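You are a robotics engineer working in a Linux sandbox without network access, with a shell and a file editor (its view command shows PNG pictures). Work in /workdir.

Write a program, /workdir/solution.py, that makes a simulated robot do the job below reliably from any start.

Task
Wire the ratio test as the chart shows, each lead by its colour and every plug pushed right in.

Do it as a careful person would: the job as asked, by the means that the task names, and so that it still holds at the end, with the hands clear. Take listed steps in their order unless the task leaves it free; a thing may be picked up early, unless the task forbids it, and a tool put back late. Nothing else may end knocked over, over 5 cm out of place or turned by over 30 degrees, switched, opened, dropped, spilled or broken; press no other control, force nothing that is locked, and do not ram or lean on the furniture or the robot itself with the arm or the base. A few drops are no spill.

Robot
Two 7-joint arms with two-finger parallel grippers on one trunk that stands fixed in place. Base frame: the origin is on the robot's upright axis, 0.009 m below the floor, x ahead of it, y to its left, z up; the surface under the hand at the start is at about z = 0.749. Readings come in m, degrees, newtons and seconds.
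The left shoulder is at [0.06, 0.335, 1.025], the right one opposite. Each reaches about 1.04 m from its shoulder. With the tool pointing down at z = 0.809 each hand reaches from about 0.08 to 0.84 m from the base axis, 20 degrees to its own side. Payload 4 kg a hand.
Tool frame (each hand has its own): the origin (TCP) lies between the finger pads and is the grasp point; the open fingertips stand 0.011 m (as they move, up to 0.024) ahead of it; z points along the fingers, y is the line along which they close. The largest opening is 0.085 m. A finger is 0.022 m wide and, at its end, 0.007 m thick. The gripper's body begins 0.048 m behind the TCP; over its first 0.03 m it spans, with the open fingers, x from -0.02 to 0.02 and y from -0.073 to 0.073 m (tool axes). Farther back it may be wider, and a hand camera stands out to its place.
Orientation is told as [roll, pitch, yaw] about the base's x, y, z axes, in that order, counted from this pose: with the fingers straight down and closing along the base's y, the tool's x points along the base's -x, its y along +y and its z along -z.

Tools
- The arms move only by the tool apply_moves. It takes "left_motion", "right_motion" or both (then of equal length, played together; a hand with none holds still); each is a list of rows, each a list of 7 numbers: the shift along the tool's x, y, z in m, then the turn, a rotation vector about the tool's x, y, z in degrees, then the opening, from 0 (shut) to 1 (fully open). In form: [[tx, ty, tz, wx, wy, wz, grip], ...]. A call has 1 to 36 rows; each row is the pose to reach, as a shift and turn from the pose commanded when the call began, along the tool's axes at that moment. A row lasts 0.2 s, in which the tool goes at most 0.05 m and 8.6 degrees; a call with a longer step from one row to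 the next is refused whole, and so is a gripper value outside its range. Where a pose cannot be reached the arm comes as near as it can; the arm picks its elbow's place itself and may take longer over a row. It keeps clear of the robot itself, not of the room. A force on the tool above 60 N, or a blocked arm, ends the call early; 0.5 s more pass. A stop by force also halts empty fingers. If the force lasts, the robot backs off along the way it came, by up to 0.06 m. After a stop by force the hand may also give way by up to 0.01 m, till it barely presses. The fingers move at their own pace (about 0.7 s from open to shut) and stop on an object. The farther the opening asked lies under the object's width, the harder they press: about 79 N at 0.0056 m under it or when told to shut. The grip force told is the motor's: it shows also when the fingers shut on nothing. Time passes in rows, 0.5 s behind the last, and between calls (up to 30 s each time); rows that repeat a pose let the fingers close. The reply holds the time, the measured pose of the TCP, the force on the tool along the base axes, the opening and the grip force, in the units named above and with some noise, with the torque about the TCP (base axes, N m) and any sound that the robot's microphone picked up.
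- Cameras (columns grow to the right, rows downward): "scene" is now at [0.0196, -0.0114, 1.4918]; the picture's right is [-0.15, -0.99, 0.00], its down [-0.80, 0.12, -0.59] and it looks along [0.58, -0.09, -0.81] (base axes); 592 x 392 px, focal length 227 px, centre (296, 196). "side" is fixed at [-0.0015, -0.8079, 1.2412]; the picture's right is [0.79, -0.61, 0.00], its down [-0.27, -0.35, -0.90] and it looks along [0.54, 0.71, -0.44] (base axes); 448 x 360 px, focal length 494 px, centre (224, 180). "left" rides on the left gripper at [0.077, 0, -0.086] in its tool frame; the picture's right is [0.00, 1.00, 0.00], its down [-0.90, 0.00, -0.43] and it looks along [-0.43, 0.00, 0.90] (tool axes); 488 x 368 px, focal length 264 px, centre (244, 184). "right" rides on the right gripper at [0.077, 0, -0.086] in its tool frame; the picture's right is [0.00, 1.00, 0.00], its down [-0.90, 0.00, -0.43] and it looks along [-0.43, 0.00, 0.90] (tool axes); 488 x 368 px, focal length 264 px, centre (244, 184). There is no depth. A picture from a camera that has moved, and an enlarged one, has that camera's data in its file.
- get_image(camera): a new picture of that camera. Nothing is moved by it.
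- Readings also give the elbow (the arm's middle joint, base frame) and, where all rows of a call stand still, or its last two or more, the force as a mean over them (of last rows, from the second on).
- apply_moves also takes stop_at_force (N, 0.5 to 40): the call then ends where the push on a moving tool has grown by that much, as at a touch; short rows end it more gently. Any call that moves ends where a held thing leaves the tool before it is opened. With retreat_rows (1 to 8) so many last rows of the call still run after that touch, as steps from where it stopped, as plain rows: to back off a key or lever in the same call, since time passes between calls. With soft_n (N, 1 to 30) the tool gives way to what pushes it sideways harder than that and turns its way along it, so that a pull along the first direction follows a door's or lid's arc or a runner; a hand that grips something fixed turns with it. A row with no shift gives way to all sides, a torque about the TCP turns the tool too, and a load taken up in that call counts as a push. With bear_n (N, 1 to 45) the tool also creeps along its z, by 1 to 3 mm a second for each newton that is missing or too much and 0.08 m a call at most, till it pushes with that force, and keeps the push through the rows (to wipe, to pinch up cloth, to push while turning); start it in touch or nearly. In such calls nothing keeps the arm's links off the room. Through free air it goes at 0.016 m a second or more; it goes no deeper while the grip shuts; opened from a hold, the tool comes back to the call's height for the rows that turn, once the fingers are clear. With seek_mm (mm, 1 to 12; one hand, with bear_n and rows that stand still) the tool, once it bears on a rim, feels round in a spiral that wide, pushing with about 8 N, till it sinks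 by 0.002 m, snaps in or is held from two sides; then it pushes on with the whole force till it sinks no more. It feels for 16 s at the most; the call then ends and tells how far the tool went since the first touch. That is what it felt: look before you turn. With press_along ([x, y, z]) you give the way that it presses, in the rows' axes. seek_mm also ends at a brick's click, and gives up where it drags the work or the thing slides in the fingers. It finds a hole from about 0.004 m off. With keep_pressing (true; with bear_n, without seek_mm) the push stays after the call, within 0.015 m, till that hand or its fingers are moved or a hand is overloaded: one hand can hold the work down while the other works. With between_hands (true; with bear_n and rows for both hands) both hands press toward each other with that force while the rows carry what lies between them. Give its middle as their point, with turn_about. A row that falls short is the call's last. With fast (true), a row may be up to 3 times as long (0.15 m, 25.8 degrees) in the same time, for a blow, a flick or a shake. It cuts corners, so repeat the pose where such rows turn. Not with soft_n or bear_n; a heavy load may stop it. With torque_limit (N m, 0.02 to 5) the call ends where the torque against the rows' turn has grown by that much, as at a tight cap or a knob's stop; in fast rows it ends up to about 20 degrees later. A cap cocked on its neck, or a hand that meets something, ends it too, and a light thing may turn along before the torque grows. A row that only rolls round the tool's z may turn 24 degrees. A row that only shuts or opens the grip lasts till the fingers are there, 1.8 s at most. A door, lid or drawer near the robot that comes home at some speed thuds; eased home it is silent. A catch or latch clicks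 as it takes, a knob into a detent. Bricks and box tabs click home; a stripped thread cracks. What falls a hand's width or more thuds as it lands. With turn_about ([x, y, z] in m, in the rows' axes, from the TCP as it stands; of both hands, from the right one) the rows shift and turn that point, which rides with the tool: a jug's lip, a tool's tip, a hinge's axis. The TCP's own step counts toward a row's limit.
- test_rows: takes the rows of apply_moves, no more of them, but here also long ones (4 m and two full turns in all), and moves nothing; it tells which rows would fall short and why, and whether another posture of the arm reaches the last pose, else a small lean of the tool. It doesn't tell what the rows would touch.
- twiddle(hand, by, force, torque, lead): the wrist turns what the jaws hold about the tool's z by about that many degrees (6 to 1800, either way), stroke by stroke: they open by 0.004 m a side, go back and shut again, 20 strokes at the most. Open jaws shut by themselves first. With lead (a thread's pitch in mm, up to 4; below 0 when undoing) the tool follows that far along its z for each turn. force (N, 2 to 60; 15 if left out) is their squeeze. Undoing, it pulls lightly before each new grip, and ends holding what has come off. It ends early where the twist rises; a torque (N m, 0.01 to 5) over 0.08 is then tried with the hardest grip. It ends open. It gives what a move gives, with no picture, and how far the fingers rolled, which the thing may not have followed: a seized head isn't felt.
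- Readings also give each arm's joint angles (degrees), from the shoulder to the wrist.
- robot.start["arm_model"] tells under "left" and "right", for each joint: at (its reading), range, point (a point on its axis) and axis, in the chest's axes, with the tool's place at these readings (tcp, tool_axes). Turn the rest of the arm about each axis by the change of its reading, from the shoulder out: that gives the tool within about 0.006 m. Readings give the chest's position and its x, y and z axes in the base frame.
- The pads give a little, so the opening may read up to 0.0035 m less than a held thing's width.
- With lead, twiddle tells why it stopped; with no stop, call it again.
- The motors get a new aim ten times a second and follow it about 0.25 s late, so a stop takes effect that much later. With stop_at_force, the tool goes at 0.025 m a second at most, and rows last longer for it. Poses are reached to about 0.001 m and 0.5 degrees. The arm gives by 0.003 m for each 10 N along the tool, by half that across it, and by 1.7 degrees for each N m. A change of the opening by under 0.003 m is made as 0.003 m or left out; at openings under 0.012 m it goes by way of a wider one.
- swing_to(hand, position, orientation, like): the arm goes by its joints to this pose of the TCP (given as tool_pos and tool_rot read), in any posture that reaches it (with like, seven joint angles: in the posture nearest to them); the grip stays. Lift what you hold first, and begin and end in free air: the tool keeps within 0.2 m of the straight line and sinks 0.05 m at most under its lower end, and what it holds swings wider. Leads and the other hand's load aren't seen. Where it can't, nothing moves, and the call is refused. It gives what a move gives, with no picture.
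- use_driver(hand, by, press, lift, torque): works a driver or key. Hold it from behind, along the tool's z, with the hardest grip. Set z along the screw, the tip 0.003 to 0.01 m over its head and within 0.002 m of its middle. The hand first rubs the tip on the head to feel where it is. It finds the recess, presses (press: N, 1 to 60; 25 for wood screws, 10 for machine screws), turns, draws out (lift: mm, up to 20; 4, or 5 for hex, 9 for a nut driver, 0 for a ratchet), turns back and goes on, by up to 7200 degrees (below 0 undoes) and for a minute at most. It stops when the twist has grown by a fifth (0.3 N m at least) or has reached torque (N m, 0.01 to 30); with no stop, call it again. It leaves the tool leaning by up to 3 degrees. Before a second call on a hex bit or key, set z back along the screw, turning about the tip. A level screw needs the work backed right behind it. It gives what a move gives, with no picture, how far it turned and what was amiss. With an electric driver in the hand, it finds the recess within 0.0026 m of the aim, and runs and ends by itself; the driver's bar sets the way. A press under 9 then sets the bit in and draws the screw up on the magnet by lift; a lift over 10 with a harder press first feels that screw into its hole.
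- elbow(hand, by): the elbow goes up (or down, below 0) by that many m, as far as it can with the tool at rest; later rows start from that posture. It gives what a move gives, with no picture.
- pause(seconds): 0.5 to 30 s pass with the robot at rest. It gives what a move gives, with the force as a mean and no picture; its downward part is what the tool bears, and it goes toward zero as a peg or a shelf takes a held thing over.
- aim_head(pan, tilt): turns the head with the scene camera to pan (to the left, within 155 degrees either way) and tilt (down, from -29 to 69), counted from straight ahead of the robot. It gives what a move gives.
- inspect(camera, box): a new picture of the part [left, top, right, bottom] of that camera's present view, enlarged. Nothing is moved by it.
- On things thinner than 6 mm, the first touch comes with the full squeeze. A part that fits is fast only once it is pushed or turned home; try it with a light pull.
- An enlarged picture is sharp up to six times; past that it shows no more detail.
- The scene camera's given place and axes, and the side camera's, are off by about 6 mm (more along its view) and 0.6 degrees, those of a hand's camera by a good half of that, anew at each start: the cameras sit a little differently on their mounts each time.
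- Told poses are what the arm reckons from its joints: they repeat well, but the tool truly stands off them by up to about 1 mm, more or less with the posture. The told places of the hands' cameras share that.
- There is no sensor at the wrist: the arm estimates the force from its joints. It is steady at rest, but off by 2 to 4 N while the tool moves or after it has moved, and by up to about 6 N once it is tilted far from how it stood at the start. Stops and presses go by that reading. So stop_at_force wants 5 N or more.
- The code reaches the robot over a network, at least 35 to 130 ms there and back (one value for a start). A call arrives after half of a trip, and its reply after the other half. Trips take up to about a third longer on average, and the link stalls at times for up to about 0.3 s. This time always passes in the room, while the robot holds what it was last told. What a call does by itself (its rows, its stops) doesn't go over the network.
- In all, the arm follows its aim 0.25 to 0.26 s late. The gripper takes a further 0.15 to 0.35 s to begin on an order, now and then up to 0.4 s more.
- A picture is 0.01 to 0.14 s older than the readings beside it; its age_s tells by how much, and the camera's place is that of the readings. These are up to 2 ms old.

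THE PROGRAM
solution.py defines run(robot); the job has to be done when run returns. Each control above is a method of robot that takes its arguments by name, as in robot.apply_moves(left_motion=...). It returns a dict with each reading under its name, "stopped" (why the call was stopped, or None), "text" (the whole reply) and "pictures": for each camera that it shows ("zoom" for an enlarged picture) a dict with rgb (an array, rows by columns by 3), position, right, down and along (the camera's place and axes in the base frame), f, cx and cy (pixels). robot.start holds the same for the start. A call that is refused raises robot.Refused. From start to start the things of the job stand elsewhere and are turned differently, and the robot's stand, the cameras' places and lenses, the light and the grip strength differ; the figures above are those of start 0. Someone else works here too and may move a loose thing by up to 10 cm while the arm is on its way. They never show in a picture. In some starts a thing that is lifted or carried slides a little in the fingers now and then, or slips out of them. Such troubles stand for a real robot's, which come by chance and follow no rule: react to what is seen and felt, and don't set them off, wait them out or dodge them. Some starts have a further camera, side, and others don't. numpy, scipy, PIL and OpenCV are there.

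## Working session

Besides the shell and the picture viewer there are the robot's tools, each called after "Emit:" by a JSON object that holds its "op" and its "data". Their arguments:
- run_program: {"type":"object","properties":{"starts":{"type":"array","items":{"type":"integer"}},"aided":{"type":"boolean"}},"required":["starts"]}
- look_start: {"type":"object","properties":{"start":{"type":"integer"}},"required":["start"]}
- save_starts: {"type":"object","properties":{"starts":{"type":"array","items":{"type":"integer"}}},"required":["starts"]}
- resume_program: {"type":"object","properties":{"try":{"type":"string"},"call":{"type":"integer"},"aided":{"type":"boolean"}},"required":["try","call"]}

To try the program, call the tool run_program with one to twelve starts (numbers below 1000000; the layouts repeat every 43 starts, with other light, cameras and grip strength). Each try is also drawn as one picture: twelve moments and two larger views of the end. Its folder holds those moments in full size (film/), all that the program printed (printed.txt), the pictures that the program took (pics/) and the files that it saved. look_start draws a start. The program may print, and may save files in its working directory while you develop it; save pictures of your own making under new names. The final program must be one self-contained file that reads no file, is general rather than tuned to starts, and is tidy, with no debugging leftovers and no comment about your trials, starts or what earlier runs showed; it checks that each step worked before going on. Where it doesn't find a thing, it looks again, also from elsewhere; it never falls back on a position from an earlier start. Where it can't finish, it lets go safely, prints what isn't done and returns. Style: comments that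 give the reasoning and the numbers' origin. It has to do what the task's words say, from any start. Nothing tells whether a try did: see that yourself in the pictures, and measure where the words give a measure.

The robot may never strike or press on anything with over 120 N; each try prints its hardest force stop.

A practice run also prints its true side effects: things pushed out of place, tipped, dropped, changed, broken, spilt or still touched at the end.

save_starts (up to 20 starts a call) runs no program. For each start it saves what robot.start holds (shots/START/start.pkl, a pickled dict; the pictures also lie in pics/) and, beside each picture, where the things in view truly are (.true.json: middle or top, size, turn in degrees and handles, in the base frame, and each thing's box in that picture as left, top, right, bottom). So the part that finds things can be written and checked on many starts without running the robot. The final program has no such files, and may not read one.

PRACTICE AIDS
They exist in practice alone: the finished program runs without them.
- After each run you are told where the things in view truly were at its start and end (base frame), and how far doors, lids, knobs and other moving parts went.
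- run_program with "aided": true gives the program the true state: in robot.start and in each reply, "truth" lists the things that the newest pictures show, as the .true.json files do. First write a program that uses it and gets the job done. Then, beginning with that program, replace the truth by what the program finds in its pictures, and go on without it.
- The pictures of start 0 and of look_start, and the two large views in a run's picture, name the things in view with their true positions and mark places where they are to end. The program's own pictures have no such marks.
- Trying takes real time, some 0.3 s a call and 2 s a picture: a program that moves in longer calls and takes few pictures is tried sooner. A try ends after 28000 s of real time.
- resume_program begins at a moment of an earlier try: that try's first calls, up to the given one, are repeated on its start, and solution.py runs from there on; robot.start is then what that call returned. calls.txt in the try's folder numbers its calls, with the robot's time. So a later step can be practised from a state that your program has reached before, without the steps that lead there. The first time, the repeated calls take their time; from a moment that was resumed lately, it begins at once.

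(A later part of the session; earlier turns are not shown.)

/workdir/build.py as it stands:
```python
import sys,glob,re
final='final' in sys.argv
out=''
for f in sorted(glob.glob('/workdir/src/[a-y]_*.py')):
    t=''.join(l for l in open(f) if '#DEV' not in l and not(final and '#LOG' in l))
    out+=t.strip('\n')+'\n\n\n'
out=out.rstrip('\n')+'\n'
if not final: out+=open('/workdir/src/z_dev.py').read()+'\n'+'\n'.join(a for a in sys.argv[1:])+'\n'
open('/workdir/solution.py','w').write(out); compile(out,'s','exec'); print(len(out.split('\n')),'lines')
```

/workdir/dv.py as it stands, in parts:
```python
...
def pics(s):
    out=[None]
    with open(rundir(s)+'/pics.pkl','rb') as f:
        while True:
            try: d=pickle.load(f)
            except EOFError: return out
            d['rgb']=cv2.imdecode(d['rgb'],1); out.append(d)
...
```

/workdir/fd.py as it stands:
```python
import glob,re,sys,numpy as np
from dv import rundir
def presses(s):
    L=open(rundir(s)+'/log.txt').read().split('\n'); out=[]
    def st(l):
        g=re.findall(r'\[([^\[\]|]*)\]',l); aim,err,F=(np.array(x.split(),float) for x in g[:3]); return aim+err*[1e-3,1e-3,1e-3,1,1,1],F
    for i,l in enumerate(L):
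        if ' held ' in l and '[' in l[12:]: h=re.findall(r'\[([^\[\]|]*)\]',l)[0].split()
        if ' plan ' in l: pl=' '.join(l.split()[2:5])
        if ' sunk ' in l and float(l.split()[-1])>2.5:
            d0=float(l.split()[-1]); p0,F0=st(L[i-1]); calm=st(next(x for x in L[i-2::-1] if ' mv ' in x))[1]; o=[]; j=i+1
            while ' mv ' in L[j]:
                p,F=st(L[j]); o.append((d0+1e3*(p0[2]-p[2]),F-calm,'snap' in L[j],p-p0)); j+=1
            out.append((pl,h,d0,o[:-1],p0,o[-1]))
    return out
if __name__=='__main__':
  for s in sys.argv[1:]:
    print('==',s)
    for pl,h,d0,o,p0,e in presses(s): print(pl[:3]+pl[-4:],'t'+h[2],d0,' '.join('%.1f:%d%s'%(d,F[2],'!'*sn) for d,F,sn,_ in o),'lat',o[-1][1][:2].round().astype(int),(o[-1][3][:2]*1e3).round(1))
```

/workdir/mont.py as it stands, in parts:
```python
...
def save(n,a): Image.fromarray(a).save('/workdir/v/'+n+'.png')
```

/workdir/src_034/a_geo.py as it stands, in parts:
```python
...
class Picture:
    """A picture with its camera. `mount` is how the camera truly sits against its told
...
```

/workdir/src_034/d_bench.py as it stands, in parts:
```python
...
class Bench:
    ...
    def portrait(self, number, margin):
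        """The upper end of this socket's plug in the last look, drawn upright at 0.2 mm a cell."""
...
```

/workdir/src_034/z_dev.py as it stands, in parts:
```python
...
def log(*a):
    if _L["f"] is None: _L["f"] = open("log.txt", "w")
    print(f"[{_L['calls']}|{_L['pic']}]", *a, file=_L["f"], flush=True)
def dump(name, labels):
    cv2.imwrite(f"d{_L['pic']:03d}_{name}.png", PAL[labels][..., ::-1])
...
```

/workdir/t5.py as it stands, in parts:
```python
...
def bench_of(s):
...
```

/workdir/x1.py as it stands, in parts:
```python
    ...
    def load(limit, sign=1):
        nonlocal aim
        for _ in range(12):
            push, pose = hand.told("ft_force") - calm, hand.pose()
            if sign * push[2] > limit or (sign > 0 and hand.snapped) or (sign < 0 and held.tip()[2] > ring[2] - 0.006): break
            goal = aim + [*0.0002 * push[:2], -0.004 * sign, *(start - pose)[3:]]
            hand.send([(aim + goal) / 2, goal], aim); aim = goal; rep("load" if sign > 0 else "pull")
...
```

```bash
cd /workdir && sed -n 120,391p src/c_arm.py
```

```text
    def wishes(self, joints, place, along):
        """What is asked of a posture on a way, as (change with each joint, amount that is missing),
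        weighted: the grip point near the way, though not at its pace, and above all not under it;
        the forearm 0.18 m off the mast."""
        tcp, tool, points, axes = self.forward(joints)
        at = tcp + GRIP * tool[:, 2]
        weights = np.vstack([np.eye(3) - 0.8 * np.outer(along, along) / (along @ along + 1e-5),
                             UP * (2 if abs(along[2]) > 0.04 else 10)])
        slopes, missing = list(weights @ np.cross(axes, at - points).T), list(weights @ (place - at))
        for point in np.linspace(points[3], points[5], 3):
            if length(point[:2]) < 0.18:
                slopes.append(4 * np.cross(axes, point - points) @ level(heading_of(point)) * (np.arange(7) < 4))
                missing.append(4 * (0.18 - length(point[:2])))
        return np.array(slopes), np.array(missing)

    def thread(self, start, end, places):
        """A posture for each of these places, from `start` to `end`, however the tool is turned
        between. Like a stretched band they change evenly, and keep the joints 9 degrees off their
        limits; step by step the band is drawn harder toward what is wished for."""
        path, count = np.linspace(start, end, len(places)), len(places) - 2
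        even = np.kron(2 * np.eye(count) - np.eye(count, k=1) - np.eye(count, k=-1), np.eye(7))
        for weight in np.minimum(np.geomspace(0.1, 50, 32), 8):
            blocks, pull = [], np.diff(path, 2, axis=0)
            for k, (joints, place, along) in enumerate(zip(path[1:], places[1:], places[2:] - places[:-2])):
                slopes, missing = (weight * part for part in self.wishes(joints, place, along))
                over = joints - np.clip(joints, self.limits[:, 0] + 0.15, self.limits[:, 1] - 0.15)
                blocks.append(slopes.T @ slopes + np.diag(0.02 * weight + 30 * (over != 0)))
                pull[k] += slopes.T @ missing - 30 * over
            change = np.linalg.solve(even + linalg.block_diag(*blocks), pull.ravel()).reshape(-1, 7)
            path[1:-1] += change / max(1.0, np.abs(change).max() / 0.2)
        return path


class Hand:
    """One hand: where it is, its camera, and its moves in base coordinates."""

    def __init__(self, robot, side):
        self.robot, self.side, self.reading = robot, side, robot.start
        self.arm, self.camera = Arm(robot.start, side), Camera(robot, side)
        self.opening, self.heading, self.snapped = FULL_OPENING, 0.0, False
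        out = 1 if side == "left" else -1
        # At rest the hand is outside the head's view of the bench and the other arm's way,
        # with every joint near the middle of its range.
        self.rest = pose_at([0.40, 0.62 * out, 1.05], 20 * out, 10)
        self.rest_joints = self.arm.solve(self.rest, np.radians([-40, 10, 0, 90, 0, 65, 20]), 30)[0]
        self.notice(robot.start)
        self.camera.attach(*self.frame())

    def told(self, name):
        return np.array(self.reading[f"{self.side}_{name}"])

    def notice(self, reply):
        self.reading = reply
        self.snapped |= "snap" in reply.get("text", "")
        self.camera.carrier = self.frame()
        return reply

    def frame(self):
        turn = Rotation.from_euler("xyz", self.told("tool_rot"), degrees=True).as_matrix()
        return self.told("tool_pos"), turn @ np.diag([-1.0, 1.0, -1.0])

    def pose(self):
        return pose_of(*self.frame(), self.heading)

    def joints(self):
        return np.radians(self.told("joint angles"))

    def send(self, poses, aim=None, **options):
        """One call through these poses. Rows count from the pose that was last commanded:
        `aim` while the arm is loaded, else the one it has."""
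        start = self.pose()
        tcp, axes = tool_frame(start if aim is None else aim)
        rows = []
        for pose in poses:
            goal, turned = tool_frame(pose)
            turn = Rotation.from_matrix(axes.T @ turned).as_rotvec(degrees=True)
            rows.append([float(v) for v in (*axes.T @ (goal - tcp), *turn, self.opening / FULL_OPENING)])
        reply = self.notice(self.robot.apply_moves(**{f"{self.side}_motion": rows}, **options))
        # Headings count whole turns, so that of the row where the hand ended is kept.
        now = self.pose()
        self.heading = min([start, *poses], key=lambda p: length((p - now)[:3]) + abs(wrap(p[3] - now[3])) / 300)[3]
        log("  mv", self.side[0], len(rows), poses[-1].round(3), "err", ((self.pose() - poses[-1]) * [1e3, 1e3, 1e3, 1, 1, 1]).round(1), "F", self.told("ft_force"), self.told("opening"), self.told("joint angles").round().astype(int), (reply["stopped"] or "")[:90], reply.get("heard", ""), reply["time_s"])  #LOG
        return reply["stopped"]

    def go(self, *poses, step=0.04, **options):
        """Through free air, by way of these poses."""
        way = list(between([self.pose(), *poses], step, 8.0))
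        for first in range(0, len(way), 36):
            part = way[first:first + 36]
            stopped = self.send(part, **options)
            if stopped or length((self.pose() - part[-1])[:3]) > 0.009:
                raise Trouble(stopped or f"the {self.side} hand didn't get where it should")

    def creep(self, pose):
        """Slowly to a pose near things; anything in the way is a Trouble."""
        self.go(pose, step=0.005, stop_at_force=8)

    def feel(self, depth, force, step=0.002):
        """Slowly down till the push has grown by `force`; whether it has within that depth."""
        start = self.pose()
        rows = np.linspace(start, shifted(start, -depth * UP), min(36, int(np.ceil(depth / step))) + 1)
        return bool(self.send(rows[1:], stop_at_force=force))

    def press(self, calm, mouth):
        """Pushes a plug down into the socket's `mouth`, some 6 N harder with each step, till a snap
        is heard and the push is over 28 N. It gives up at 45 N (the stiffest fit takes 36)
        or 13 mm over the mouth, where the fingers are nearly on the panel. The arm gives way
        aslant, which would cock the plug, so each step also takes back the sideways force
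        (against the reading `calm`, at the arm's 0.2 mm a newton) and the lean. In the end it
        takes the load off."""
        start = aim = before = self.pose()
        limit = 45
        for _ in range(20):
            push, pose = self.told("ft_force") - calm, self.pose()
            if self.snapped:
                limit = min(limit, max(28, push[2] + 2), 36)
            if push[2] > limit or pose[2] < mouth[2] + 0.013:
                break
            goal = aim + [*0.0002 * push[:2], -0.0045, *(start - pose)[3:]]
            rows = [(aim + goal) / 2, goal]
            if push[2] > 18 and before[2] - pose[2] < 0.001 and not self.snapped:
                rows += [goal + rocked - pose for rocked in rocking(pose, mouth)]
            if self.send(rows, aim):
                return
            aim, before = goal, pose
        self.send(np.linspace(aim, self.pose(), 6)[1:], aim)

    def bear(self, calm, mouth):
        """The robot's own push of 42 N on the plug; then takes the load off. A stretched arm
        gives so much that plain rows count as blocked from about 30 N on."""
        self.send(3 * rocking(self.pose(), mouth), bear_n=42, press_along=(-UP @ self.frame()[1]).tolist())
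        for _ in range(4):
            push = self.told("ft_force") - calm
            if push[2] > 5:
                self.send([shifted(self.pose(), push * [0.0002, 0.0002, 0.0006])] * 2)

    def fingers(self, opening, sink=0.0):
        self.opening = opening
        self.send([shifted(self.pose(), -sink * UP)] * 4)
        return self.width()

    def take_plug(self):
        if self.fingers(0.0) < THIN:
            raise Trouble("there is no plug between the fingers")

    def width(self):
        return float(self.told("opening"))

    def swing(self, joints):
        """Into this posture; tells whether the robot found a way there."""
        tcp, axes = self.arm.forward(joints)[:2]
        angles = Rotation.from_matrix(axes @ np.diag([-1.0, 1.0, -1.0])).as_euler("xyz", degrees=True)
        try:
            reply = self.notice(self.robot.swing_to(hand=self.side, position=tcp.tolist(), orientation=angles.tolist(),
                                                    like=np.degrees(joints).tolist()))
        except self.robot.Refused:
            import sys; log("   NOTE refused"); log("   why", sys.exc_info()[1], np.degrees(joints).round(), tcp.round(2))  #LOG
            return False
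        log("  swing", self.side[0], self.pose().round(2), np.degrees(joints).round().astype(int), "off", np.degrees(np.abs(self.joints() - joints).max()).round(), "F", self.told("ft_force"), self.told("opening"), reply["stopped"] or "", reply["time_s"])  #LOG
        if reply["stopped"]:
            raise Trouble(reply["stopped"])
        return True

    def stations(self, poses, posture, stride):
        """Postures on the way by these poses' places, at most `stride` m and 35 degrees apart."""
        corners, places, turns = np.array([self.pose(), *poses])[:, :3], [self.pose()[:3]], []
        for a, b in zip(corners, corners[1:]):
            places += list(np.linspace(a, b, 3 + int(length(b - a) / 0.035))[1:])
            turns.append(len(places) - 1)
        path, kept = self.arm.thread(self.joints(), posture, np.array(places)), [0]
        tcps = [self.arm.forward(joints)[0] for joints in path]
        for k in range(1, len(path)):
            if (k in turns or length(tcps[k + 1] - tcps[kept[-1]]) > stride
                    or np.abs(path[k + 1] - path[kept[-1]]).max() > np.radians(35)):
                kept.append(k)
        return path[kept[1:]]

    def glide(self, poses, posture, stride=0.25):
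        """By way of these poses' places to the last pose, and there into this posture. Rows can't
        choose the posture and one long swing would stray, so it goes in short swings. A swing
        has no gentle stop, so the force is read after each: it stays under 7 N in free air, and
        a box is dragged from about 10 N on. A hand that is caught goes back its way."""
        width, trail = self.width(), []
        limit = max(8.5, length(self.told("ft_force")) + 2)
        for station in self.stations(poses, posture, stride):
            trail.append(self.joints())
            arrived = self.swing(station)
            if self.width() < width - 0.003:
                raise Trouble("the plug slid out of the pads")
            if length(self.told("ft_force")) > limit:
                for joints in trail[::-1]:
                    self.swing(joints)
                raise Trouble(f"the {self.side} hand or its lead is caught")
        self.heading = poses[-1][3]
        if not arrived:
            self.go(poses[-1])

    def park(self, *by_way_of, stride=0.25):
        self.glide([*by_way_of, self.rest], self.rest_joints, stride)


class Camera:
    """One camera, with its mounting error once that is measured."""

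    def __init__(self, robot, name):
        self.robot, self.name, self.mount = robot, name, np.zeros(6)
        self.whole = robot.start["pictures"][name]
        self.carrier = self.carrier_then = (np.zeros(3), np.eye(3))

    def attach(self, origin, axes):
        """Notes where the hand that carries the camera stood for the last whole picture."""
        self.carrier_then = (origin, axes)

    def take(self):
        self.whole = self.robot.get_image(camera=self.name)["pictures"][self.name]
        self.attach(*self.carrier)
        return Picture(self.whole, self.mount)

    def view(self):
        """The camera as it stands now, without taking a picture."""
        turn = self.carrier[1] @ self.carrier_then[1].T
        data = dict(self.whole, **{axis: turn @ self.whole[axis] for axis in ("right", "down", "along")})
        data["position"] = self.carrier[0] + turn @ (self.whole["position"] - self.carrier_then[0])
        return Picture(data, self.mount)

    def enlarge(self, pixel, times):
        size = np.array(self.whole["rgb"].shape[1::-1])
        part = (size / times).round()
        corner = np.clip(pixel - part / 2, 0, size - part).round()
        box = [int(v) for v in (*corner, *corner + part)]
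        return Picture(self.robot.inspect(camera=self.name, box=box)["pictures"]["zoom"], self.mount)

    def zoom(self, point, times):
        return self.enlarge(self.view().project(point), times)

    def cover(self, points, focal):
        """Enlarged pictures of that focal length (px) which together show all these points.
        They overlap by more than a socket's width."""
        view = self.view()
        size = np.array(view.rgb.shape[1::-1])
        pixels = np.clip(view.project(points), 0, size)
        low, high, part = pixels.min(axis=0), pixels.max(axis=0), size * view.f / focal
        overlap = 0.04 * view.f
        counts = np.ceil((high - low - overlap) / (part - overlap)).astype(int)
        middles = [np.linspace(a + p / 2, b - p / 2, n) if n > 1 else [(a + b) / 2]
                   for a, b, p, n in zip(low, high, part, counts)]
        return [self.enlarge(np.array(m), focal / view.f) for m in itertools.product(*middles)]


def gripper_gap(pose, points, opening=0.0165):
    """Least distance of these points from the nearly shut gripper; below 0 inside it."""
    tcp, axes = tool_frame(pose)
    x, y, z = ((points - tcp) @ axes).T
    behind = FINGERTIP - z

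    def block(first, last, low, high, half):
        return np.max([first - behind, behind - last, low - x, x - high, abs(y) - half], axis=0).min()
    # The fingers' linkage spreads from the pads toward the knuckles.
    thick = np.interp(behind, [0.035, 0.047, 0.08, 0.09], [PAD, 0.02, 0.02, 0.032])
    wide = np.interp(behind, [0, 0.035, 0.047, 0.091], np.r_[opening / 2 + np.array([0.0078, 0.015, 0.031]), 0.061 + opening / 6])
    return float(min(block(0, 0.125, -thick, thick, wide),
                     block(0.110, 0.33, -0.045, 0.045, 0.045),   # wrist
                     block(0.095, 0.14, 0.030, 0.105, 0.018),    # camera
                     block(0.130, 0.18, -0.070, 0.0, 0.025)))    # connector


def fingertips(pose, opening):
    """Points on the ends of both fingers, with half a millimetre to spare."""
    tcp, axes = tool_frame(pose)
    across = opening / 2 + np.linspace(-0.0005, 0.0075, 5)
    points = itertools.product(np.linspace(-PAD, PAD, 9), [*across, *-across], [FINGERTIP])
    return tcp + np.array(list(points)) @ axes.T
```

```bash
cd /workdir && grep -n "def \|^class " src/d_bench.py && sed -n '/def look/,$p' src/d_bench.py
```

```text
13:def print_pattern(pictures, sheet):
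24:class Instrument:
27:    def __init__(self, spec, places, scale, pictures):
35:    def at(self, back, left, up=0.0):
38:    def corners(self, up):
42:    def away(self, point):
48:    def shell(self):
55:    def panel(self, origin, heading, margin):
59:    def match(self, pictures, origin, heading, reach):
67:    def shows_empty(self, number, pictures):
75:    def follow(self, pictures):
78:        def best(origin, heading, turns, reach):
92:def adjust(sights, places, cameras, felt=()):
99:    def unpack(x):
102:    def misses(x):
119:class Bench:
122:    def __init__(self, robot, hands):
128:    def aim(self, pan, tilt):
132:    def sockets_from_head(self, sheet):
148:    def sight(camera, picture, places):
161:    def sight_by_hand(self, hand, target, turn, tilt, places):
174:    def feel_height(self, hand, place):
194:    def survey(self):
224:    def field(self, margin=0.0):
230:    def floor_sheet(self, cell):
234:    def box_of(self, number):
237:    def socket(self, number):
241:    def plug_shell(self, number):
246:    def obstacles(self, but=None):
250:    def labels(self, pictures, sheet):
263:    def from_above(self, hand, out):
276:    def look(self, by_hands=False):
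296:    def portrait(self, number, margin):
302:        def inside(picture):
308:    def doubtful(self):
320:    def hanging_ends(self, colour):
    def look(self, by_hands=False):
        """A new look from the head, with the hands at rest; `by_hands`, through their cameras too."""
        above = [picture for hand, out in zip(self.hands, (1, -1)) if by_hands for picture in self.from_above(hand, out)]
        for margin in (0.0, 0.1):
            pictures = self.head.cover(self.field(margin), 900)
            if all(box.follow(pictures) for box in self.instruments):
                break
        else:
            raise Trouble("an instrument isn't to be seen any more")
        self.sheet, self.pictures, self.first_pictures = self.floor_sheet(0.001), pictures, self.first_pictures or pictures
        self.map = self.labels(above + pictures, self.sheet)
        self.top = bench_top(self.map, self.sheet)
        self.map[~self.top] = UNSEEN
        for number in list(self.seated):
            if self.box_of(number).shows_empty(number, pictures):
                log("   NOTE unseated", number)  #LOG
                del self.seated[number]
        self.portraits = {number: self.portraits.get(number, self.portrait(number, 0.0)) for number in self.seated}
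        dump("map", self.map)  #LOG

    def portrait(self, number, margin):
        """The upper end of this socket's plug in the last look, drawn upright at 0.2 mm a cell."""
        socket, more = self.socket(number), round(margin / 0.0002)
        up, aside = 0.0002 * np.mgrid[100 - more:190 + more, -30 - more:31 + more][..., None]
        points = socket + up * UP + aside * level(heading_of(socket) + 90)

        def inside(picture):
            pixels = picture.project(points)
            return min(pixels.min(), (picture.rgb.shape[1::-1] - pixels).min())
        picture = max(self.pictures, key=inside)
        return cv2.remap(picture.rgb, np.float32(picture.project(points)), None, cv2.INTER_CUBIC)

    def doubtful(self):
        """The sockets whose plugs no longer show just where they were when they went home. A cord
        that is drawn along under a plug's body can work it up by millimetres."""
        numbers = []
        for number, before in self.portraits.items():
            likeness = cv2.matchTemplate(self.portrait(number, 0.003), before, cv2.TM_CCOEFF_NORMED)
            rise = 0.0002 * likeness.max(axis=1).argmax() - 0.003
            log("   rise", number, round(rise * 1e3, 1), likeness.max().round(2))  #LOG
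            if rise > 0.0007 or likeness.max() < 0.75:
                numbers.append(number)
        return numbers

    def hanging_ends(self, colour):
        """The lower ends of what hangs in this colour before the boxes, where the lines of sight
        meet the map. The boxes have the leads' colours, so on them only what has changed counts."""
        sheet, points, ahead = self.sheet, self.sheet.points(), level(self.heading)
        then, now, coloured = np.zeros((*sheet.shape, 3)), np.zeros((*sheet.shape, 3)), np.zeros(sheet.shape, bool)
        for logs, pictures in ((then, self.first_pictures), (now, self.pictures)):
            for picture in pictures:
                drawn, seen = sheet.draw(picture, cv2.GaussianBlur(picture.rgb, (0, 0), 0.8))
                logs[seen] = np.log(drawn[seen] + 15)
        for picture in self.pictures:
            coloured |= label_colours(picture, sheet, True) == colour
        near = disc(0.003, sheet)
        changed = np.maximum(now - cv2.dilate(then, near), cv2.erode(then, near) - now).max(axis=-1) > 0.25
        mask = np.where(self.map == UNSEEN, coloured & changed, self.map == colour)
        mask = cv2.morphologyEx(np.uint8(mask), cv2.MORPH_OPEN, near)
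        parts, ends = ndimage.label(cv2.dilate(mask, disc(0.009, sheet)))[0] * mask, []
        for part in np.flatnonzero(np.bincount(parts.ravel()) > 100)[1:]:  # 2 cm of cord
            cells = points[parts == part]
            cells = cells[np.linalg.norm(cells - cells[(cells @ ahead).argmin()], axis=1) < 0.03]
            place, heading = cells.mean(axis=0), heading_of(np.linalg.eigh(np.cov(cells[:, :2].T))[1][:, 1])
            box = min(self.instruments, key=lambda box: length(box.away(place)))
            # A box's upper edge shows 2 cm behind its sockets' place on the map.
            if length(box.away(place)) < 0.035 and (place - box.origin) @ ahead < 0.03 and abs(level(heading) @ level(heading_of(place))) > 0.65:
                ends.append(Piece(colour, place, heading, 1.0, False, True))
        return ends
```

```bash
cd /workdir && cat t23.py && cat sv.py && cat rs.py && ls -d */ | tr '\n' ' ' && ls tries 2>/dev/null | tail -30 | tr '\n' ' '
```

```text
from t5 import *
O=[]; builtins.log=lambda *a:O.append(a)
for d in sorted(glob.glob('runs/02[589]_start*')):
    s=d[5:]; b=bench_of(s); P=pics(s); I=[]; seat={}; b.portraits={}
    for l in open(d+'/log.txt'):
        if 'follow (0, 1)' in l: I.append(int(re.search(r'\|(\d+)',l)[1]))
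        m=re.search(r'plan (\w+) (\w+)',l)
        if m: c,n=m[1],m[2]
        if re.search(r'home \S+ True',l): seat[int(n)]=len(I)
    def at(i):
        b.pictures=[]; j=i
        while P[j]['camera']=='scene' and j>i-4: b.pictures.append(Picture(P[j],b.mounts['scene'])); j-=1
    for n,k in seat.items(): at(I[k]); b.portraits[n]=b.portrait(n,0)
    at(I[-1]); O.clear(); D=b.doubtful(); print(s[1:3]+':'+s[9:],*['%d(%.1f %.2f)'%o[1:] for o in O if o[1] in D],end=' | ')
# sv.py RUN:socket ... : the socket's plug in every look, drawn on the vertical plane through the socket
from t5 import *
builtins.log=lambda *a:None
rows=[]
for a in sys.argv[1:]:
    s,n=a.split(':'); n=int(n); b=bench_of(s); P=pics(s); L=open(rundir(s)+'/log.txt').read(); ims=[]
    for i in map(int,re.findall(r'\|(\d+)\]    follow \(0, 1\)',L)):
        j=i
        while P[j]['camera']=='scene' and j>i-4:
            pic=Picture(P[j],b.mounts['scene']); c=b.socket(n); side=level(heading_of(c)-90)
            z,y=np.mgrid[0.05:-0.014:160j,-0.014:0.014:70j]; px=np.float32(pic.project(c+z[...,None]*UP+y[...,None]*side)); j-=1
            if px.min()>0 and (px.max((0,1))<pic.rgb.shape[1::-1]).all(): ims.append(cv2.remap(pic.rgb,px,None,cv2.INTER_CUBIC)); break
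    r=np.hstack(ims[:14]); rows.append(np.pad(r,((0,0),(0,980-r.shape[1]),(0,0))))
save('a',np.vstack(rows))
# rs.py RUN:STEP ... : build a dev solution that resumes before that step's look; prints the call numbers
from t5 import *
import base64,zlib,subprocess
builtins.log=lambda *a:None
def state(s,step):
    b=bench_of(s); P=pics(s); L=open(rundir(s)+'/log.txt').read().split('\n')
    i=[int(re.match(r'\[\d+\|(\d+)',l)[1]) for l in L if ' scale ' in l][0]
    pic=[Picture(P[j],b.mounts['scene']) for j in range(i-5,i+1) if P[j]['camera']=='scene' and P[j]['f']>600]
    for box in b.instruments: box.pattern=print_pattern(pic,box.panel(box.origin,box.heading,0))
    looks=[k for k,l in enumerate(L) if 'follow (0, 1)' in l]; k=looks[step]; seated={}
    for l in L[:k]:
        m=re.search(r'plan (\w+) (\w+)',l)
        if m: c,n=m[1],m[2]
        if re.search(r'home \S+ True',l): seated[int(n)]=COLOURS.index(c)
    last=[l for l in L[:k] if ' swing ' in l or ' mv ' in l][-1]
    b.first_pictures=pic; b.seated=seated; b.pic=int(re.match(r'\[\d+\|(\d+)',L[k])[1]); b.P=P
    return b,int(re.match(r'\[(\d+)',last)[1]),float(last.split()[-1])
def job_at(s,step):
    b,_,_=state(s,step)
    class R: start=pickle.load(open('shots/0/start.pkl','rb')); Refused=KeyError
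    job=Job(R); b.robot,b.hands,b.head=R,job.hands,job.bench.head; job.bench=b
    I=[]; j=b.pic
    while b.P[j]['camera']=='scene' and b.P[j]['f']>600 and j>b.pic-6: I.insert(0,j); j-=1
    b.head.cover=lambda *a:[Picture(b.P[j],b.mounts['scene']) for j in I]; b.look()
    return job
if __name__=='__main__':
    S=[]
    for a in sys.argv[1:]:
        s,step=a.split(':'); b,call,t=state(s,int(step)); print(rundir(s),'call',call,t,b.seated)
        S.append(dict(first=[{k:(cv2.imencode('.jpg',v,[1,93])[1].tobytes() if k=='rgb' else np.array(v).tolist()) for k,v in p.data.items() if k in ('rgb','position','right','down','along','f','cx','cy')} for p in b.first_pictures],t=t,scale=b.scale,z=b.z,middle=b.middle.tolist(),heading=b.heading,seated=b.seated,mounts={k:v.tolist() for k,v in b.mounts.items()},
          boxes=[{k:(v.round(4).tolist() if isinstance(v,np.ndarray) else {n:float(o) for n,o in v.items()} if k=='offsets' else v if k=='numbers' else float(v)) for k,v in box.__dict__.items()} for box in b.instruments]))
    subprocess.run(['python3','build.py'])
    open('solution.py','a').write('resume_from(%r)\n'%base64.b64encode(zlib.compress(pickle.dumps(S,2))).decode())
pics/ runs/ shots/ src/ src_014/ src_017/ src_021/ src_025/ src_028/ src_029/ src_034/ start0/ v/ 
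```

```bash
cd /workdir && ls runs/034_start51* && ls runs | sed 's/_.*//' | uniq -c | tr '\n' ' ' && grep -n "rise\|plan\|gave\|twist\|TROUBLE" runs/034_start51/log.txt | tail -50 | cut -c1-110
```

```text
calls.txt
d025_map.png
d026_near.png
d032_map.png
d033_near.png
d037_map.png
d038_near.png
d044_map.png
d045_near.png
d051_map.png
d052_near.png
d058_map.png
d059_near.png
d065_map.png
d066_near.png
d072_map.png
d073_near.png
d079_map.png
d080_near.png
d086_map.png
d087_near.png
d093_map.png
d094_near.png
d100_map.png
d104_map.png
d108_map.png
film
film.png
log.txt
pics
pics.pkl
printed.txt
solution.py
      1 003       1 004       1 005       1 006       1 007       8 008       1 009       1 010       1 011       3 012       1 013       4 014       4 015       8 016       6 017       1 018       1 019       8 020       1 021       1 022       1 023       1 024       8 025       1 026       1 027       9 028      10 029       1 030       1 031       1 032       1 033       8 034 710:[563|79]   plan white 6 l -22.0 [0.41 0.03] [266. -15.   0.] -34
776:[613|82]    NOTE gave 0.0
793:[628|86]   plan black 3 Hl 7.0 [ 0.26 -0.16] [136. -15.   0.] -6
870:[688|89]    NOTE gave -0.0
888:[704|93]   plan black 1 l -22.0 [ 0.33 -0.05] [ 23. -15.   0.] 27
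951:[751|96]    NOTE gave 0.2
966:[765|100]    rise 7 2.2 0.82
967:[765|100]    rise 9 0.4 0.95
968:[765|100]    rise 2 -0.2 0.98
969:[765|100]    rise 0 0.0 0.99
970:[765|100]    rise 4 0.0 0.95
971:[765|100]    rise 8 -0.2 0.96
972:[765|100]    rise 5 -1.0 0.9
973:[765|100]    rise 6 0.0 0.99
974:[765|100]    rise 3 0.4 0.98
975:[765|100]    rise 1 0.0 1.0
976:[765|100]   plan blue 7 Pl 0.6 [-34.  75.]
996:[784|100]    NOTE gave -0.0
1013:[800|104]    rise 7 0.0 1.0
1014:[800|104]    rise 9 0.4 0.95
1015:[800|104]    rise 2 -0.2 0.97
1016:[800|104]    rise 0 0.0 0.98
1017:[800|104]    rise 4 0.0 0.95
1018:[800|104]    rise 8 -0.2 0.96
1019:[800|104]    rise 5 -0.8 0.91
1020:[800|104]    rise 6 3.0 0.6
1021:[800|104]    rise 3 0.4 0.99
1022:[800|104]    rise 1 0.0 1.0
1023:[800|104]   plan white 6 Pl 0.5 [-34.  75.]
1042:[818|104]    NOTE gave 0.1
1058:[833|108]    rise 7 0.0 0.98
1059:[833|108]    rise 9 0.4 0.95
1060:[833|108]    rise 2 -0.2 0.98
1061:[833|108]    rise 0 0.0 0.99
1062:[833|108]    rise 4 0.0 0.96
1063:[833|108]    rise 8 -0.2 0.97
1064:[833|108]    rise 5 -1.0 0.91
1065:[833|108]    rise 6 0.0 1.0
1066:[833|108]    rise 3 0.4 0.98
1067:[833|108]    rise 1 0.0 0.99
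1068:[833|108]    rise 7 0.0 0.98
1069:[833|108]    rise 9 0.4 0.95
1070:[833|108]    rise 2 -0.2 0.98
1071:[833|108]    rise 0 0.0 0.99
1072:[833|108]    rise 4 0.0 0.96
1073:[833|108]    rise 8 -0.2 0.97
1074:[833|108]    rise 5 -1.0 0.91
1075:[833|108]    rise 6 0.0 1.0
1076:[833|108]    rise 3 0.4 0.98
1077:[833|108]    rise 1 0.0 0.99
```

```bash
cd /workdir && cat > t24.py <<'E'
from t5 import *
builtins.log=lambda *a:None
out=[]
for d in sorted(glob.glob('runs/02[589]_start*')+glob.glob('runs/034_start*')):
    s=d[5:]; b=bench_of(s); P=pics(s); I=[]; seat={}; first=None
    for l in open(d+'/log.txt'):
        if 'follow (0, 1)' in l: I.append(int(re.search(r'\|(\d+)',l)[1]))
        m=re.search(r'plan (\w+) (\w+) (\w+)',l)
        if m:
            c,n=m[1],m[2]
            if m[3][0]=='P' and first is None: first=len(I)-1
        if re.search(r'home \S+ True',l) and first is None: seat[int(n)]=len(I)
    def at(i):
        b.pictures=[]; j=i
        while P[j]['camera']=='scene' and j>i-4: b.pictures.append(Picture(P[j],b.mounts['scene'])); j-=1
    B={}
    for n,k in seat.items(): at(I[k]); B[n]=b.portrait(n,0.006)
    at(I[-1 if first is None else first])
    for n in seat: out.append((s,n,B[n],b.portrait(n,0.006)))
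pickle.dump(out,open('portraits.pkl','wb'))
E
python3 t24.py && cat > t25.py <<'E'
from t5 import *
out=pickle.load(open('portraits.pkl','rb')); ims=[]
for s,n,a,c in out:
    L=cv2.matchTemplate(c[:,15:-15],a[30:-30,30:-30],cv2.TM_CCOEFF_NORMED); r=0.2*L.max(1).argmax()-6
    if r>0.7 or L.max()<0.8:
        im=np.hstack([a[::-1,15:-15],c[::-1,15:-15],np.zeros((150,6,3),np.uint8)]).copy()
        cv2.putText(im,'%s:%s:%d %.1f %.2f'%(s[1:3],s[9:],n,r,L.max()),(2,146),0,0.45,(0,255,0),1); ims.append(im)
print(len(out),len(ims))
while len(ims)%6: ims.append(0*ims[0])
save('a',np.vstack([np.hstack(ims[i:i+6]) for i in range(0,len(ims),6)]))
E
python3 t25.py
```

```text
339 61
```

View /workdir/v/a.png

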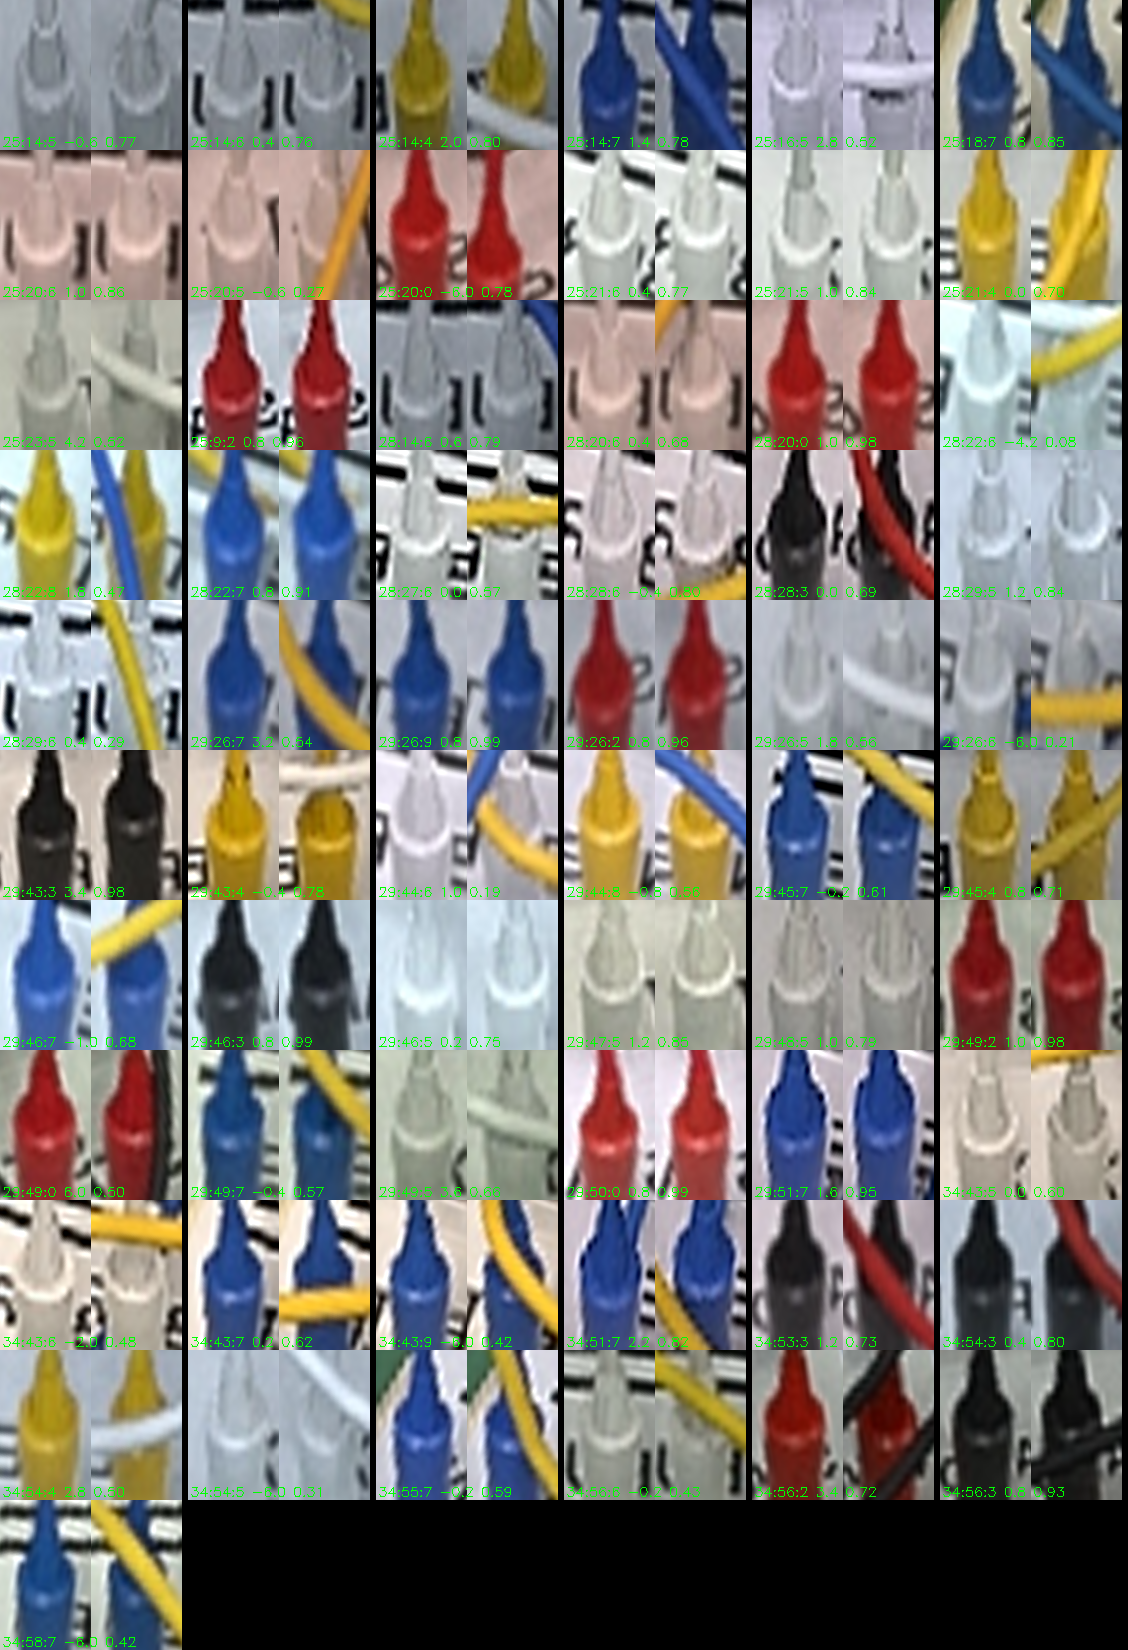

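```bash
cd /workdir && cat > t26.py <<'E'
from t5 import *
from numpy.lib.stride_tricks import sliding_window_view as swv
out=pickle.load(open('portraits.pkl','rb'))
def est(a,c,T,mask,hp):
    a,c=np.float32(a),np.float32(c[15:,15:-15])
    if hp: a,c=[cv2.GaussianBlur(x,(0,0),1.5)-hp*cv2.GaussianBlur(x,(0,0),6) for x in (a,c)]
    t=a[30:-30,30:-30]
    R=np.array([[np.minimum(np.abs(c[i:i+90,j:j+61]-t).max(-1),T)[mask].mean()/T for j in range(0,31,1)] for i in range(46)])
    i,j=np.unravel_index(R.argmin(),R.shape)
    return 0.2*i-3,1-R.min(),R[12:19].min()-R.min()
up,side=0.2*np.mgrid[100:190,-30:31]
m1=np.ones((90,61),bool); m2=abs(side)<np.interp(up,[30,34,38],[6.2,5,3.5])
for T,m,hp in [(20,m1,0),(20,m2,0),(35,m2,0),(10,m2,1),(20,m2,1)]:
    r=[(s,n,*est(a,c,T,m,hp)) for s,n,a,c in out]
    v=np.array([x[2] for x in r]); print(T,m is m2,hp,'sd',np.median(abs(v-np.median(v))).round(2),np.median(v).round(1),' '.join('%s:%s:%d(%.1f %.2f %.2f)'%(s[1:3],s[9:],n,a,b,c) for s,n,a,b,c in r if a>1.1))
E
python3 t26.py
```

```text
20 False 0 sd 0.2 0.0 25:21:6(1.4 0.50 0.07) 25:23:5(4.6 0.38 0.08) 28:20:0(1.2 0.62 0.08) 28:29:5(1.4 0.47 0.04) 29:26:2(1.2 0.56 0.03) 29:26:5(2.8 0.37 0.07) 29:26:6(6.0 0.26 0.08) 29:43:3(3.4 0.63 0.21) 29:44:6(2.4 0.13 0.03) 29:46:7(1.2 0.13 0.00) 29:47:5(1.4 0.56 0.06) 29:48:5(1.2 0.57 0.03) 29:51:7(1.6 0.60 0.13) 29:51:2(1.2 0.57 0.09) 34:51:7(2.4 0.43 0.11) 34:56:2(4.2 0.09 0.04)
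20 True 0 sd 0.2 0.0 25:21:6(1.4 0.52 0.08) 25:23:5(4.6 0.34 0.08) 28:20:0(1.2 0.63 0.09) 28:29:5(1.4 0.49 0.05) 29:26:7(1.2 0.12 0.01) 29:26:2(1.2 0.59 0.03) 29:26:5(2.6 0.37 0.06) 29:26:6(6.0 0.26 0.11) 29:43:3(3.4 0.65 0.21) 29:44:6(2.4 0.14 0.03) 29:47:5(1.4 0.58 0.07) 29:48:5(1.2 0.61 0.03) 29:51:7(1.6 0.62 0.11) 29:51:2(1.2 0.59 0.10) 34:51:7(2.4 0.46 0.12) 34:56:2(4.4 0.07 0.04)
35 True 0 sd 0.4 0.0 25:20:5(6.0 0.45 0.03) 25:21:6(1.4 0.69 0.06) 25:23:5(4.6 0.52 0.09) 28:20:0(1.2 0.77 0.05) 28:27:6(1.2 0.23 0.01) 28:29:5(1.2 0.67 0.04) 29:26:2(1.2 0.74 0.01) 29:26:5(2.8 0.55 0.06) 29:26:6(6.0 0.41 0.15) 29:43:3(3.4 0.78 0.20) 29:44:6(6.0 0.25 0.04) 29:47:5(1.4 0.74 0.06) 29:48:5(1.2 0.77 0.02) 29:49:5(4.0 0.54 0.03) 29:51:7(1.6 0.77 0.10) 29:51:2(1.2 0.74 0.08) 34:51:7(2.4 0.62 0.14) 34:56:2(4.2 0.15 0.02)
10 True 1 sd 0.2 0.0 25:20:0(2.6 0.24 0.03) 25:21:6(1.4 0.45 0.08) 25:23:5(5.0 0.36 0.03) 28:20:0(1.2 0.62 0.08) 28:29:5(1.4 0.46 0.06) 29:26:5(2.0 0.46 0.04) 29:43:3(3.4 0.59 0.25) 29:47:5(1.4 0.55 0.11) 29:48:5(1.2 0.55 0.05) 29:49:5(3.4 0.35 0.03) 29:51:7(1.4 0.56 0.09) 29:51:2(1.2 0.52 0.10) 34:51:7(1.8 0.41 0.08)
20 True 1 sd 0.2 0.0 25:20:0(2.4 0.45 0.03) 25:21:6(1.4 0.66 0.06) 25:23:5(4.8 0.60 0.03) 28:29:5(1.2 0.69 0.04) 29:26:5(2.2 0.70 0.03) 29:43:3(3.4 0.76 0.24) 29:47:5(1.4 0.75 0.10) 29:48:5(1.2 0.76 0.03) 29:49:5(3.2 0.59 0.04) 29:51:7(1.6 0.75 0.08) 29:51:2(1.2 0.71 0.08) 34:51:7(2.0 0.63 0.10)
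```

```bash
cd /workdir && python3 fd.py 034_start51 && sed -n 1030,1043p runs/034_start51/log.txt | cut -c1-150
```

```text
== 034_start51
blu 7 l t-2.2 5.7 6.5:4 9.5:6 11.2:10 11.3:16 13.2:20 13.6:23 15.8:24 15.3:29 17.4:33! 16.9:38 lat [-2  5] [ 1.9 -0.8]
blu 9 r t-1.7 9.7 10.9:13 13.2:18 15.8:21! 16.3:29 lat [ 0 -1] [-0.8  0.6]
red 2 r t-2. 5.5 5.0:7 9.9:7 10.1:13 11.7:15 11.7:21 16.5:21! 16.1:28 lat [-5 -3] [1.3 0.4]
red 0 l t-3.1 5.4 5.1:7 9.4:8 9.9:15 11.6:23 11.8:29 16.6:27! 16.1:34 lat [1 0] [ 0.4 -0.6]
yel 4 l t-1. 4.9 5.5:8 8.7:11 9.3:20 12.1:15 12.6:23 16.4:22! 16.9:29 lat [-4  2] [ 2.1 -1.3]
yel 8 r t-0.1 5.9 7.7:7 9.6:12 11.2:20 11.6:25 17.3:19! 16.7:31 lat [0 2] [1.2 2.2]
whi5 Hl t2. 6.3 6.0:5 8.8:7 10.2:12 10.1:17 11.1:25 15.6:19! 16.0:27 15.6:35 lat [-4  3] [ 1.5 -0.4]
whi 6 l t-2. 4.6 4.4:5 7.5:8 10.2:10 11.1:16 11.8:20 12.8:25 14.2:25 14.7:31 16.9:34! 17.4:39 lat [-4  4] [ 1.6 -0.8]
bla3 Hl t-3.1 4.9 4.8:7 7.9:9 10.0:14 9.8:23 13.7:20 13.3:27 16.6:31! 16.1:37 lat [-2  2] [2.3 0.6]
bla 1 l t5.5 5.5 5.6:8 9.4:9 10.6:16 10.4:26 16.5:19! 16.0:27 16.5:37 lat [-3 -1] [0.8 1.1]
[807|104]   swing l [  0.39  -0.04   1.02 -44.27  49.83  -4.72] [ 35   2 -14 131 -16  -3  10] off 6.0 F [-1.5  3.  -1. ] 0.0198  1173.5
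[808|104]   swing l [  0.38  -0.13   1.02 -48.06  58.73  -7.65] [ 45  13 -14 129 -19 -22   8] off 0.0 F [-3.6  2.9 -0.6] 0.0198  1175.3
[809|104]   swing l [  0.39  -0.14   0.9  -42.83  59.34  -6.08] [ 56  34 -10 135 -24 -51   4] off 1.0 F [-3.   2.6 -0.4] 0.0198  1177.7
[810|104]   swing l [  0.48  -0.14   0.87 -33.81  75.     0.08] [ 60  54  -2 128 -28 -77   1] off 0.0 F [-2.9  3.2 -1.5] 0.0198  1179.8
[811|104]   mv l 17 [  0.499  -0.152   0.827 -33.756  75.      0.   ] err [ 0.2 -0.6  1.   0.  -0.1  0.1] F [-2.8  3.1 -2. ] 0.0198 [ 59  61  -2 122 -
[812|104]   mv l 4 [  0.499  -0.153   0.828 -33.71   74.9     0.078] err [ 0.   0.2  0.1 -0.   0.1  0. ] F [-3.2  3.3 -1.5] 0.0122 [ 59  61  -2 122 -2
[813|104]   mv l 2 [  0.499  -0.153   0.824 -33.714  75.      0.104] err [ 0.   0.1  4.5  0.1  0.3 -0. ] F [-5.4  5.6  5.3] 0.0122 [ 59  62  -2 122 -2
[814|104]   mv l 2 [  0.498  -0.152   0.82  -33.817  74.701   0.131] err [ 0.3 -0.2  8.9  0.3  1.  -0.1] F [-5.4  6.7 10. ] 0.0122 [ 59  62  -2 122 -2
[815|104]   mv l 2 [  0.498  -0.152   0.815 -34.025  74.001   0.185] err [ 1.  -1.  13.5  0.1  1.5 -0.3] F [-6.6  7.4 16.7] 0.0122 [ 59  62  -2 122 -2
[816|104]   mv l 2 [  0.497  -0.151   0.811 -33.851  73.501   0.389] err [ 1.8 -1.9 18.   0.1  2.  -0.5] F [-8.4  8.5 21.8] 0.0122 [ 59  62  -2 122 -2
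[817|104]   mv l 2 [  0.496  -0.15    0.806 -33.784  73.      0.642] err [ 2.9 -3.1 22.4  0.3  2.5 -0.5] F [-7.1  8.5 28.9] 0.0122 [ 59  62  -2 122 -2
[818|104]   mv l 5 [  0.499  -0.153   0.828 -33.516  75.501   0.125] err [0. 0. 0. 0. 0. 0.] F [-3.6  3.5 -0.7] 0.0122 [ 59  62  -2 122 -26 -79   0]  
[818|104]    NOTE gave 0.1
[819|104]   mv l 4 [  0.499  -0.153   0.828 -33.516  75.501   0.125] err [-0.6  0.1 -0.7  0.   0.1 -0. ] F [-2.8  2.7 -2.9] 0.0205 [ 59  62  -2 122 -2
```

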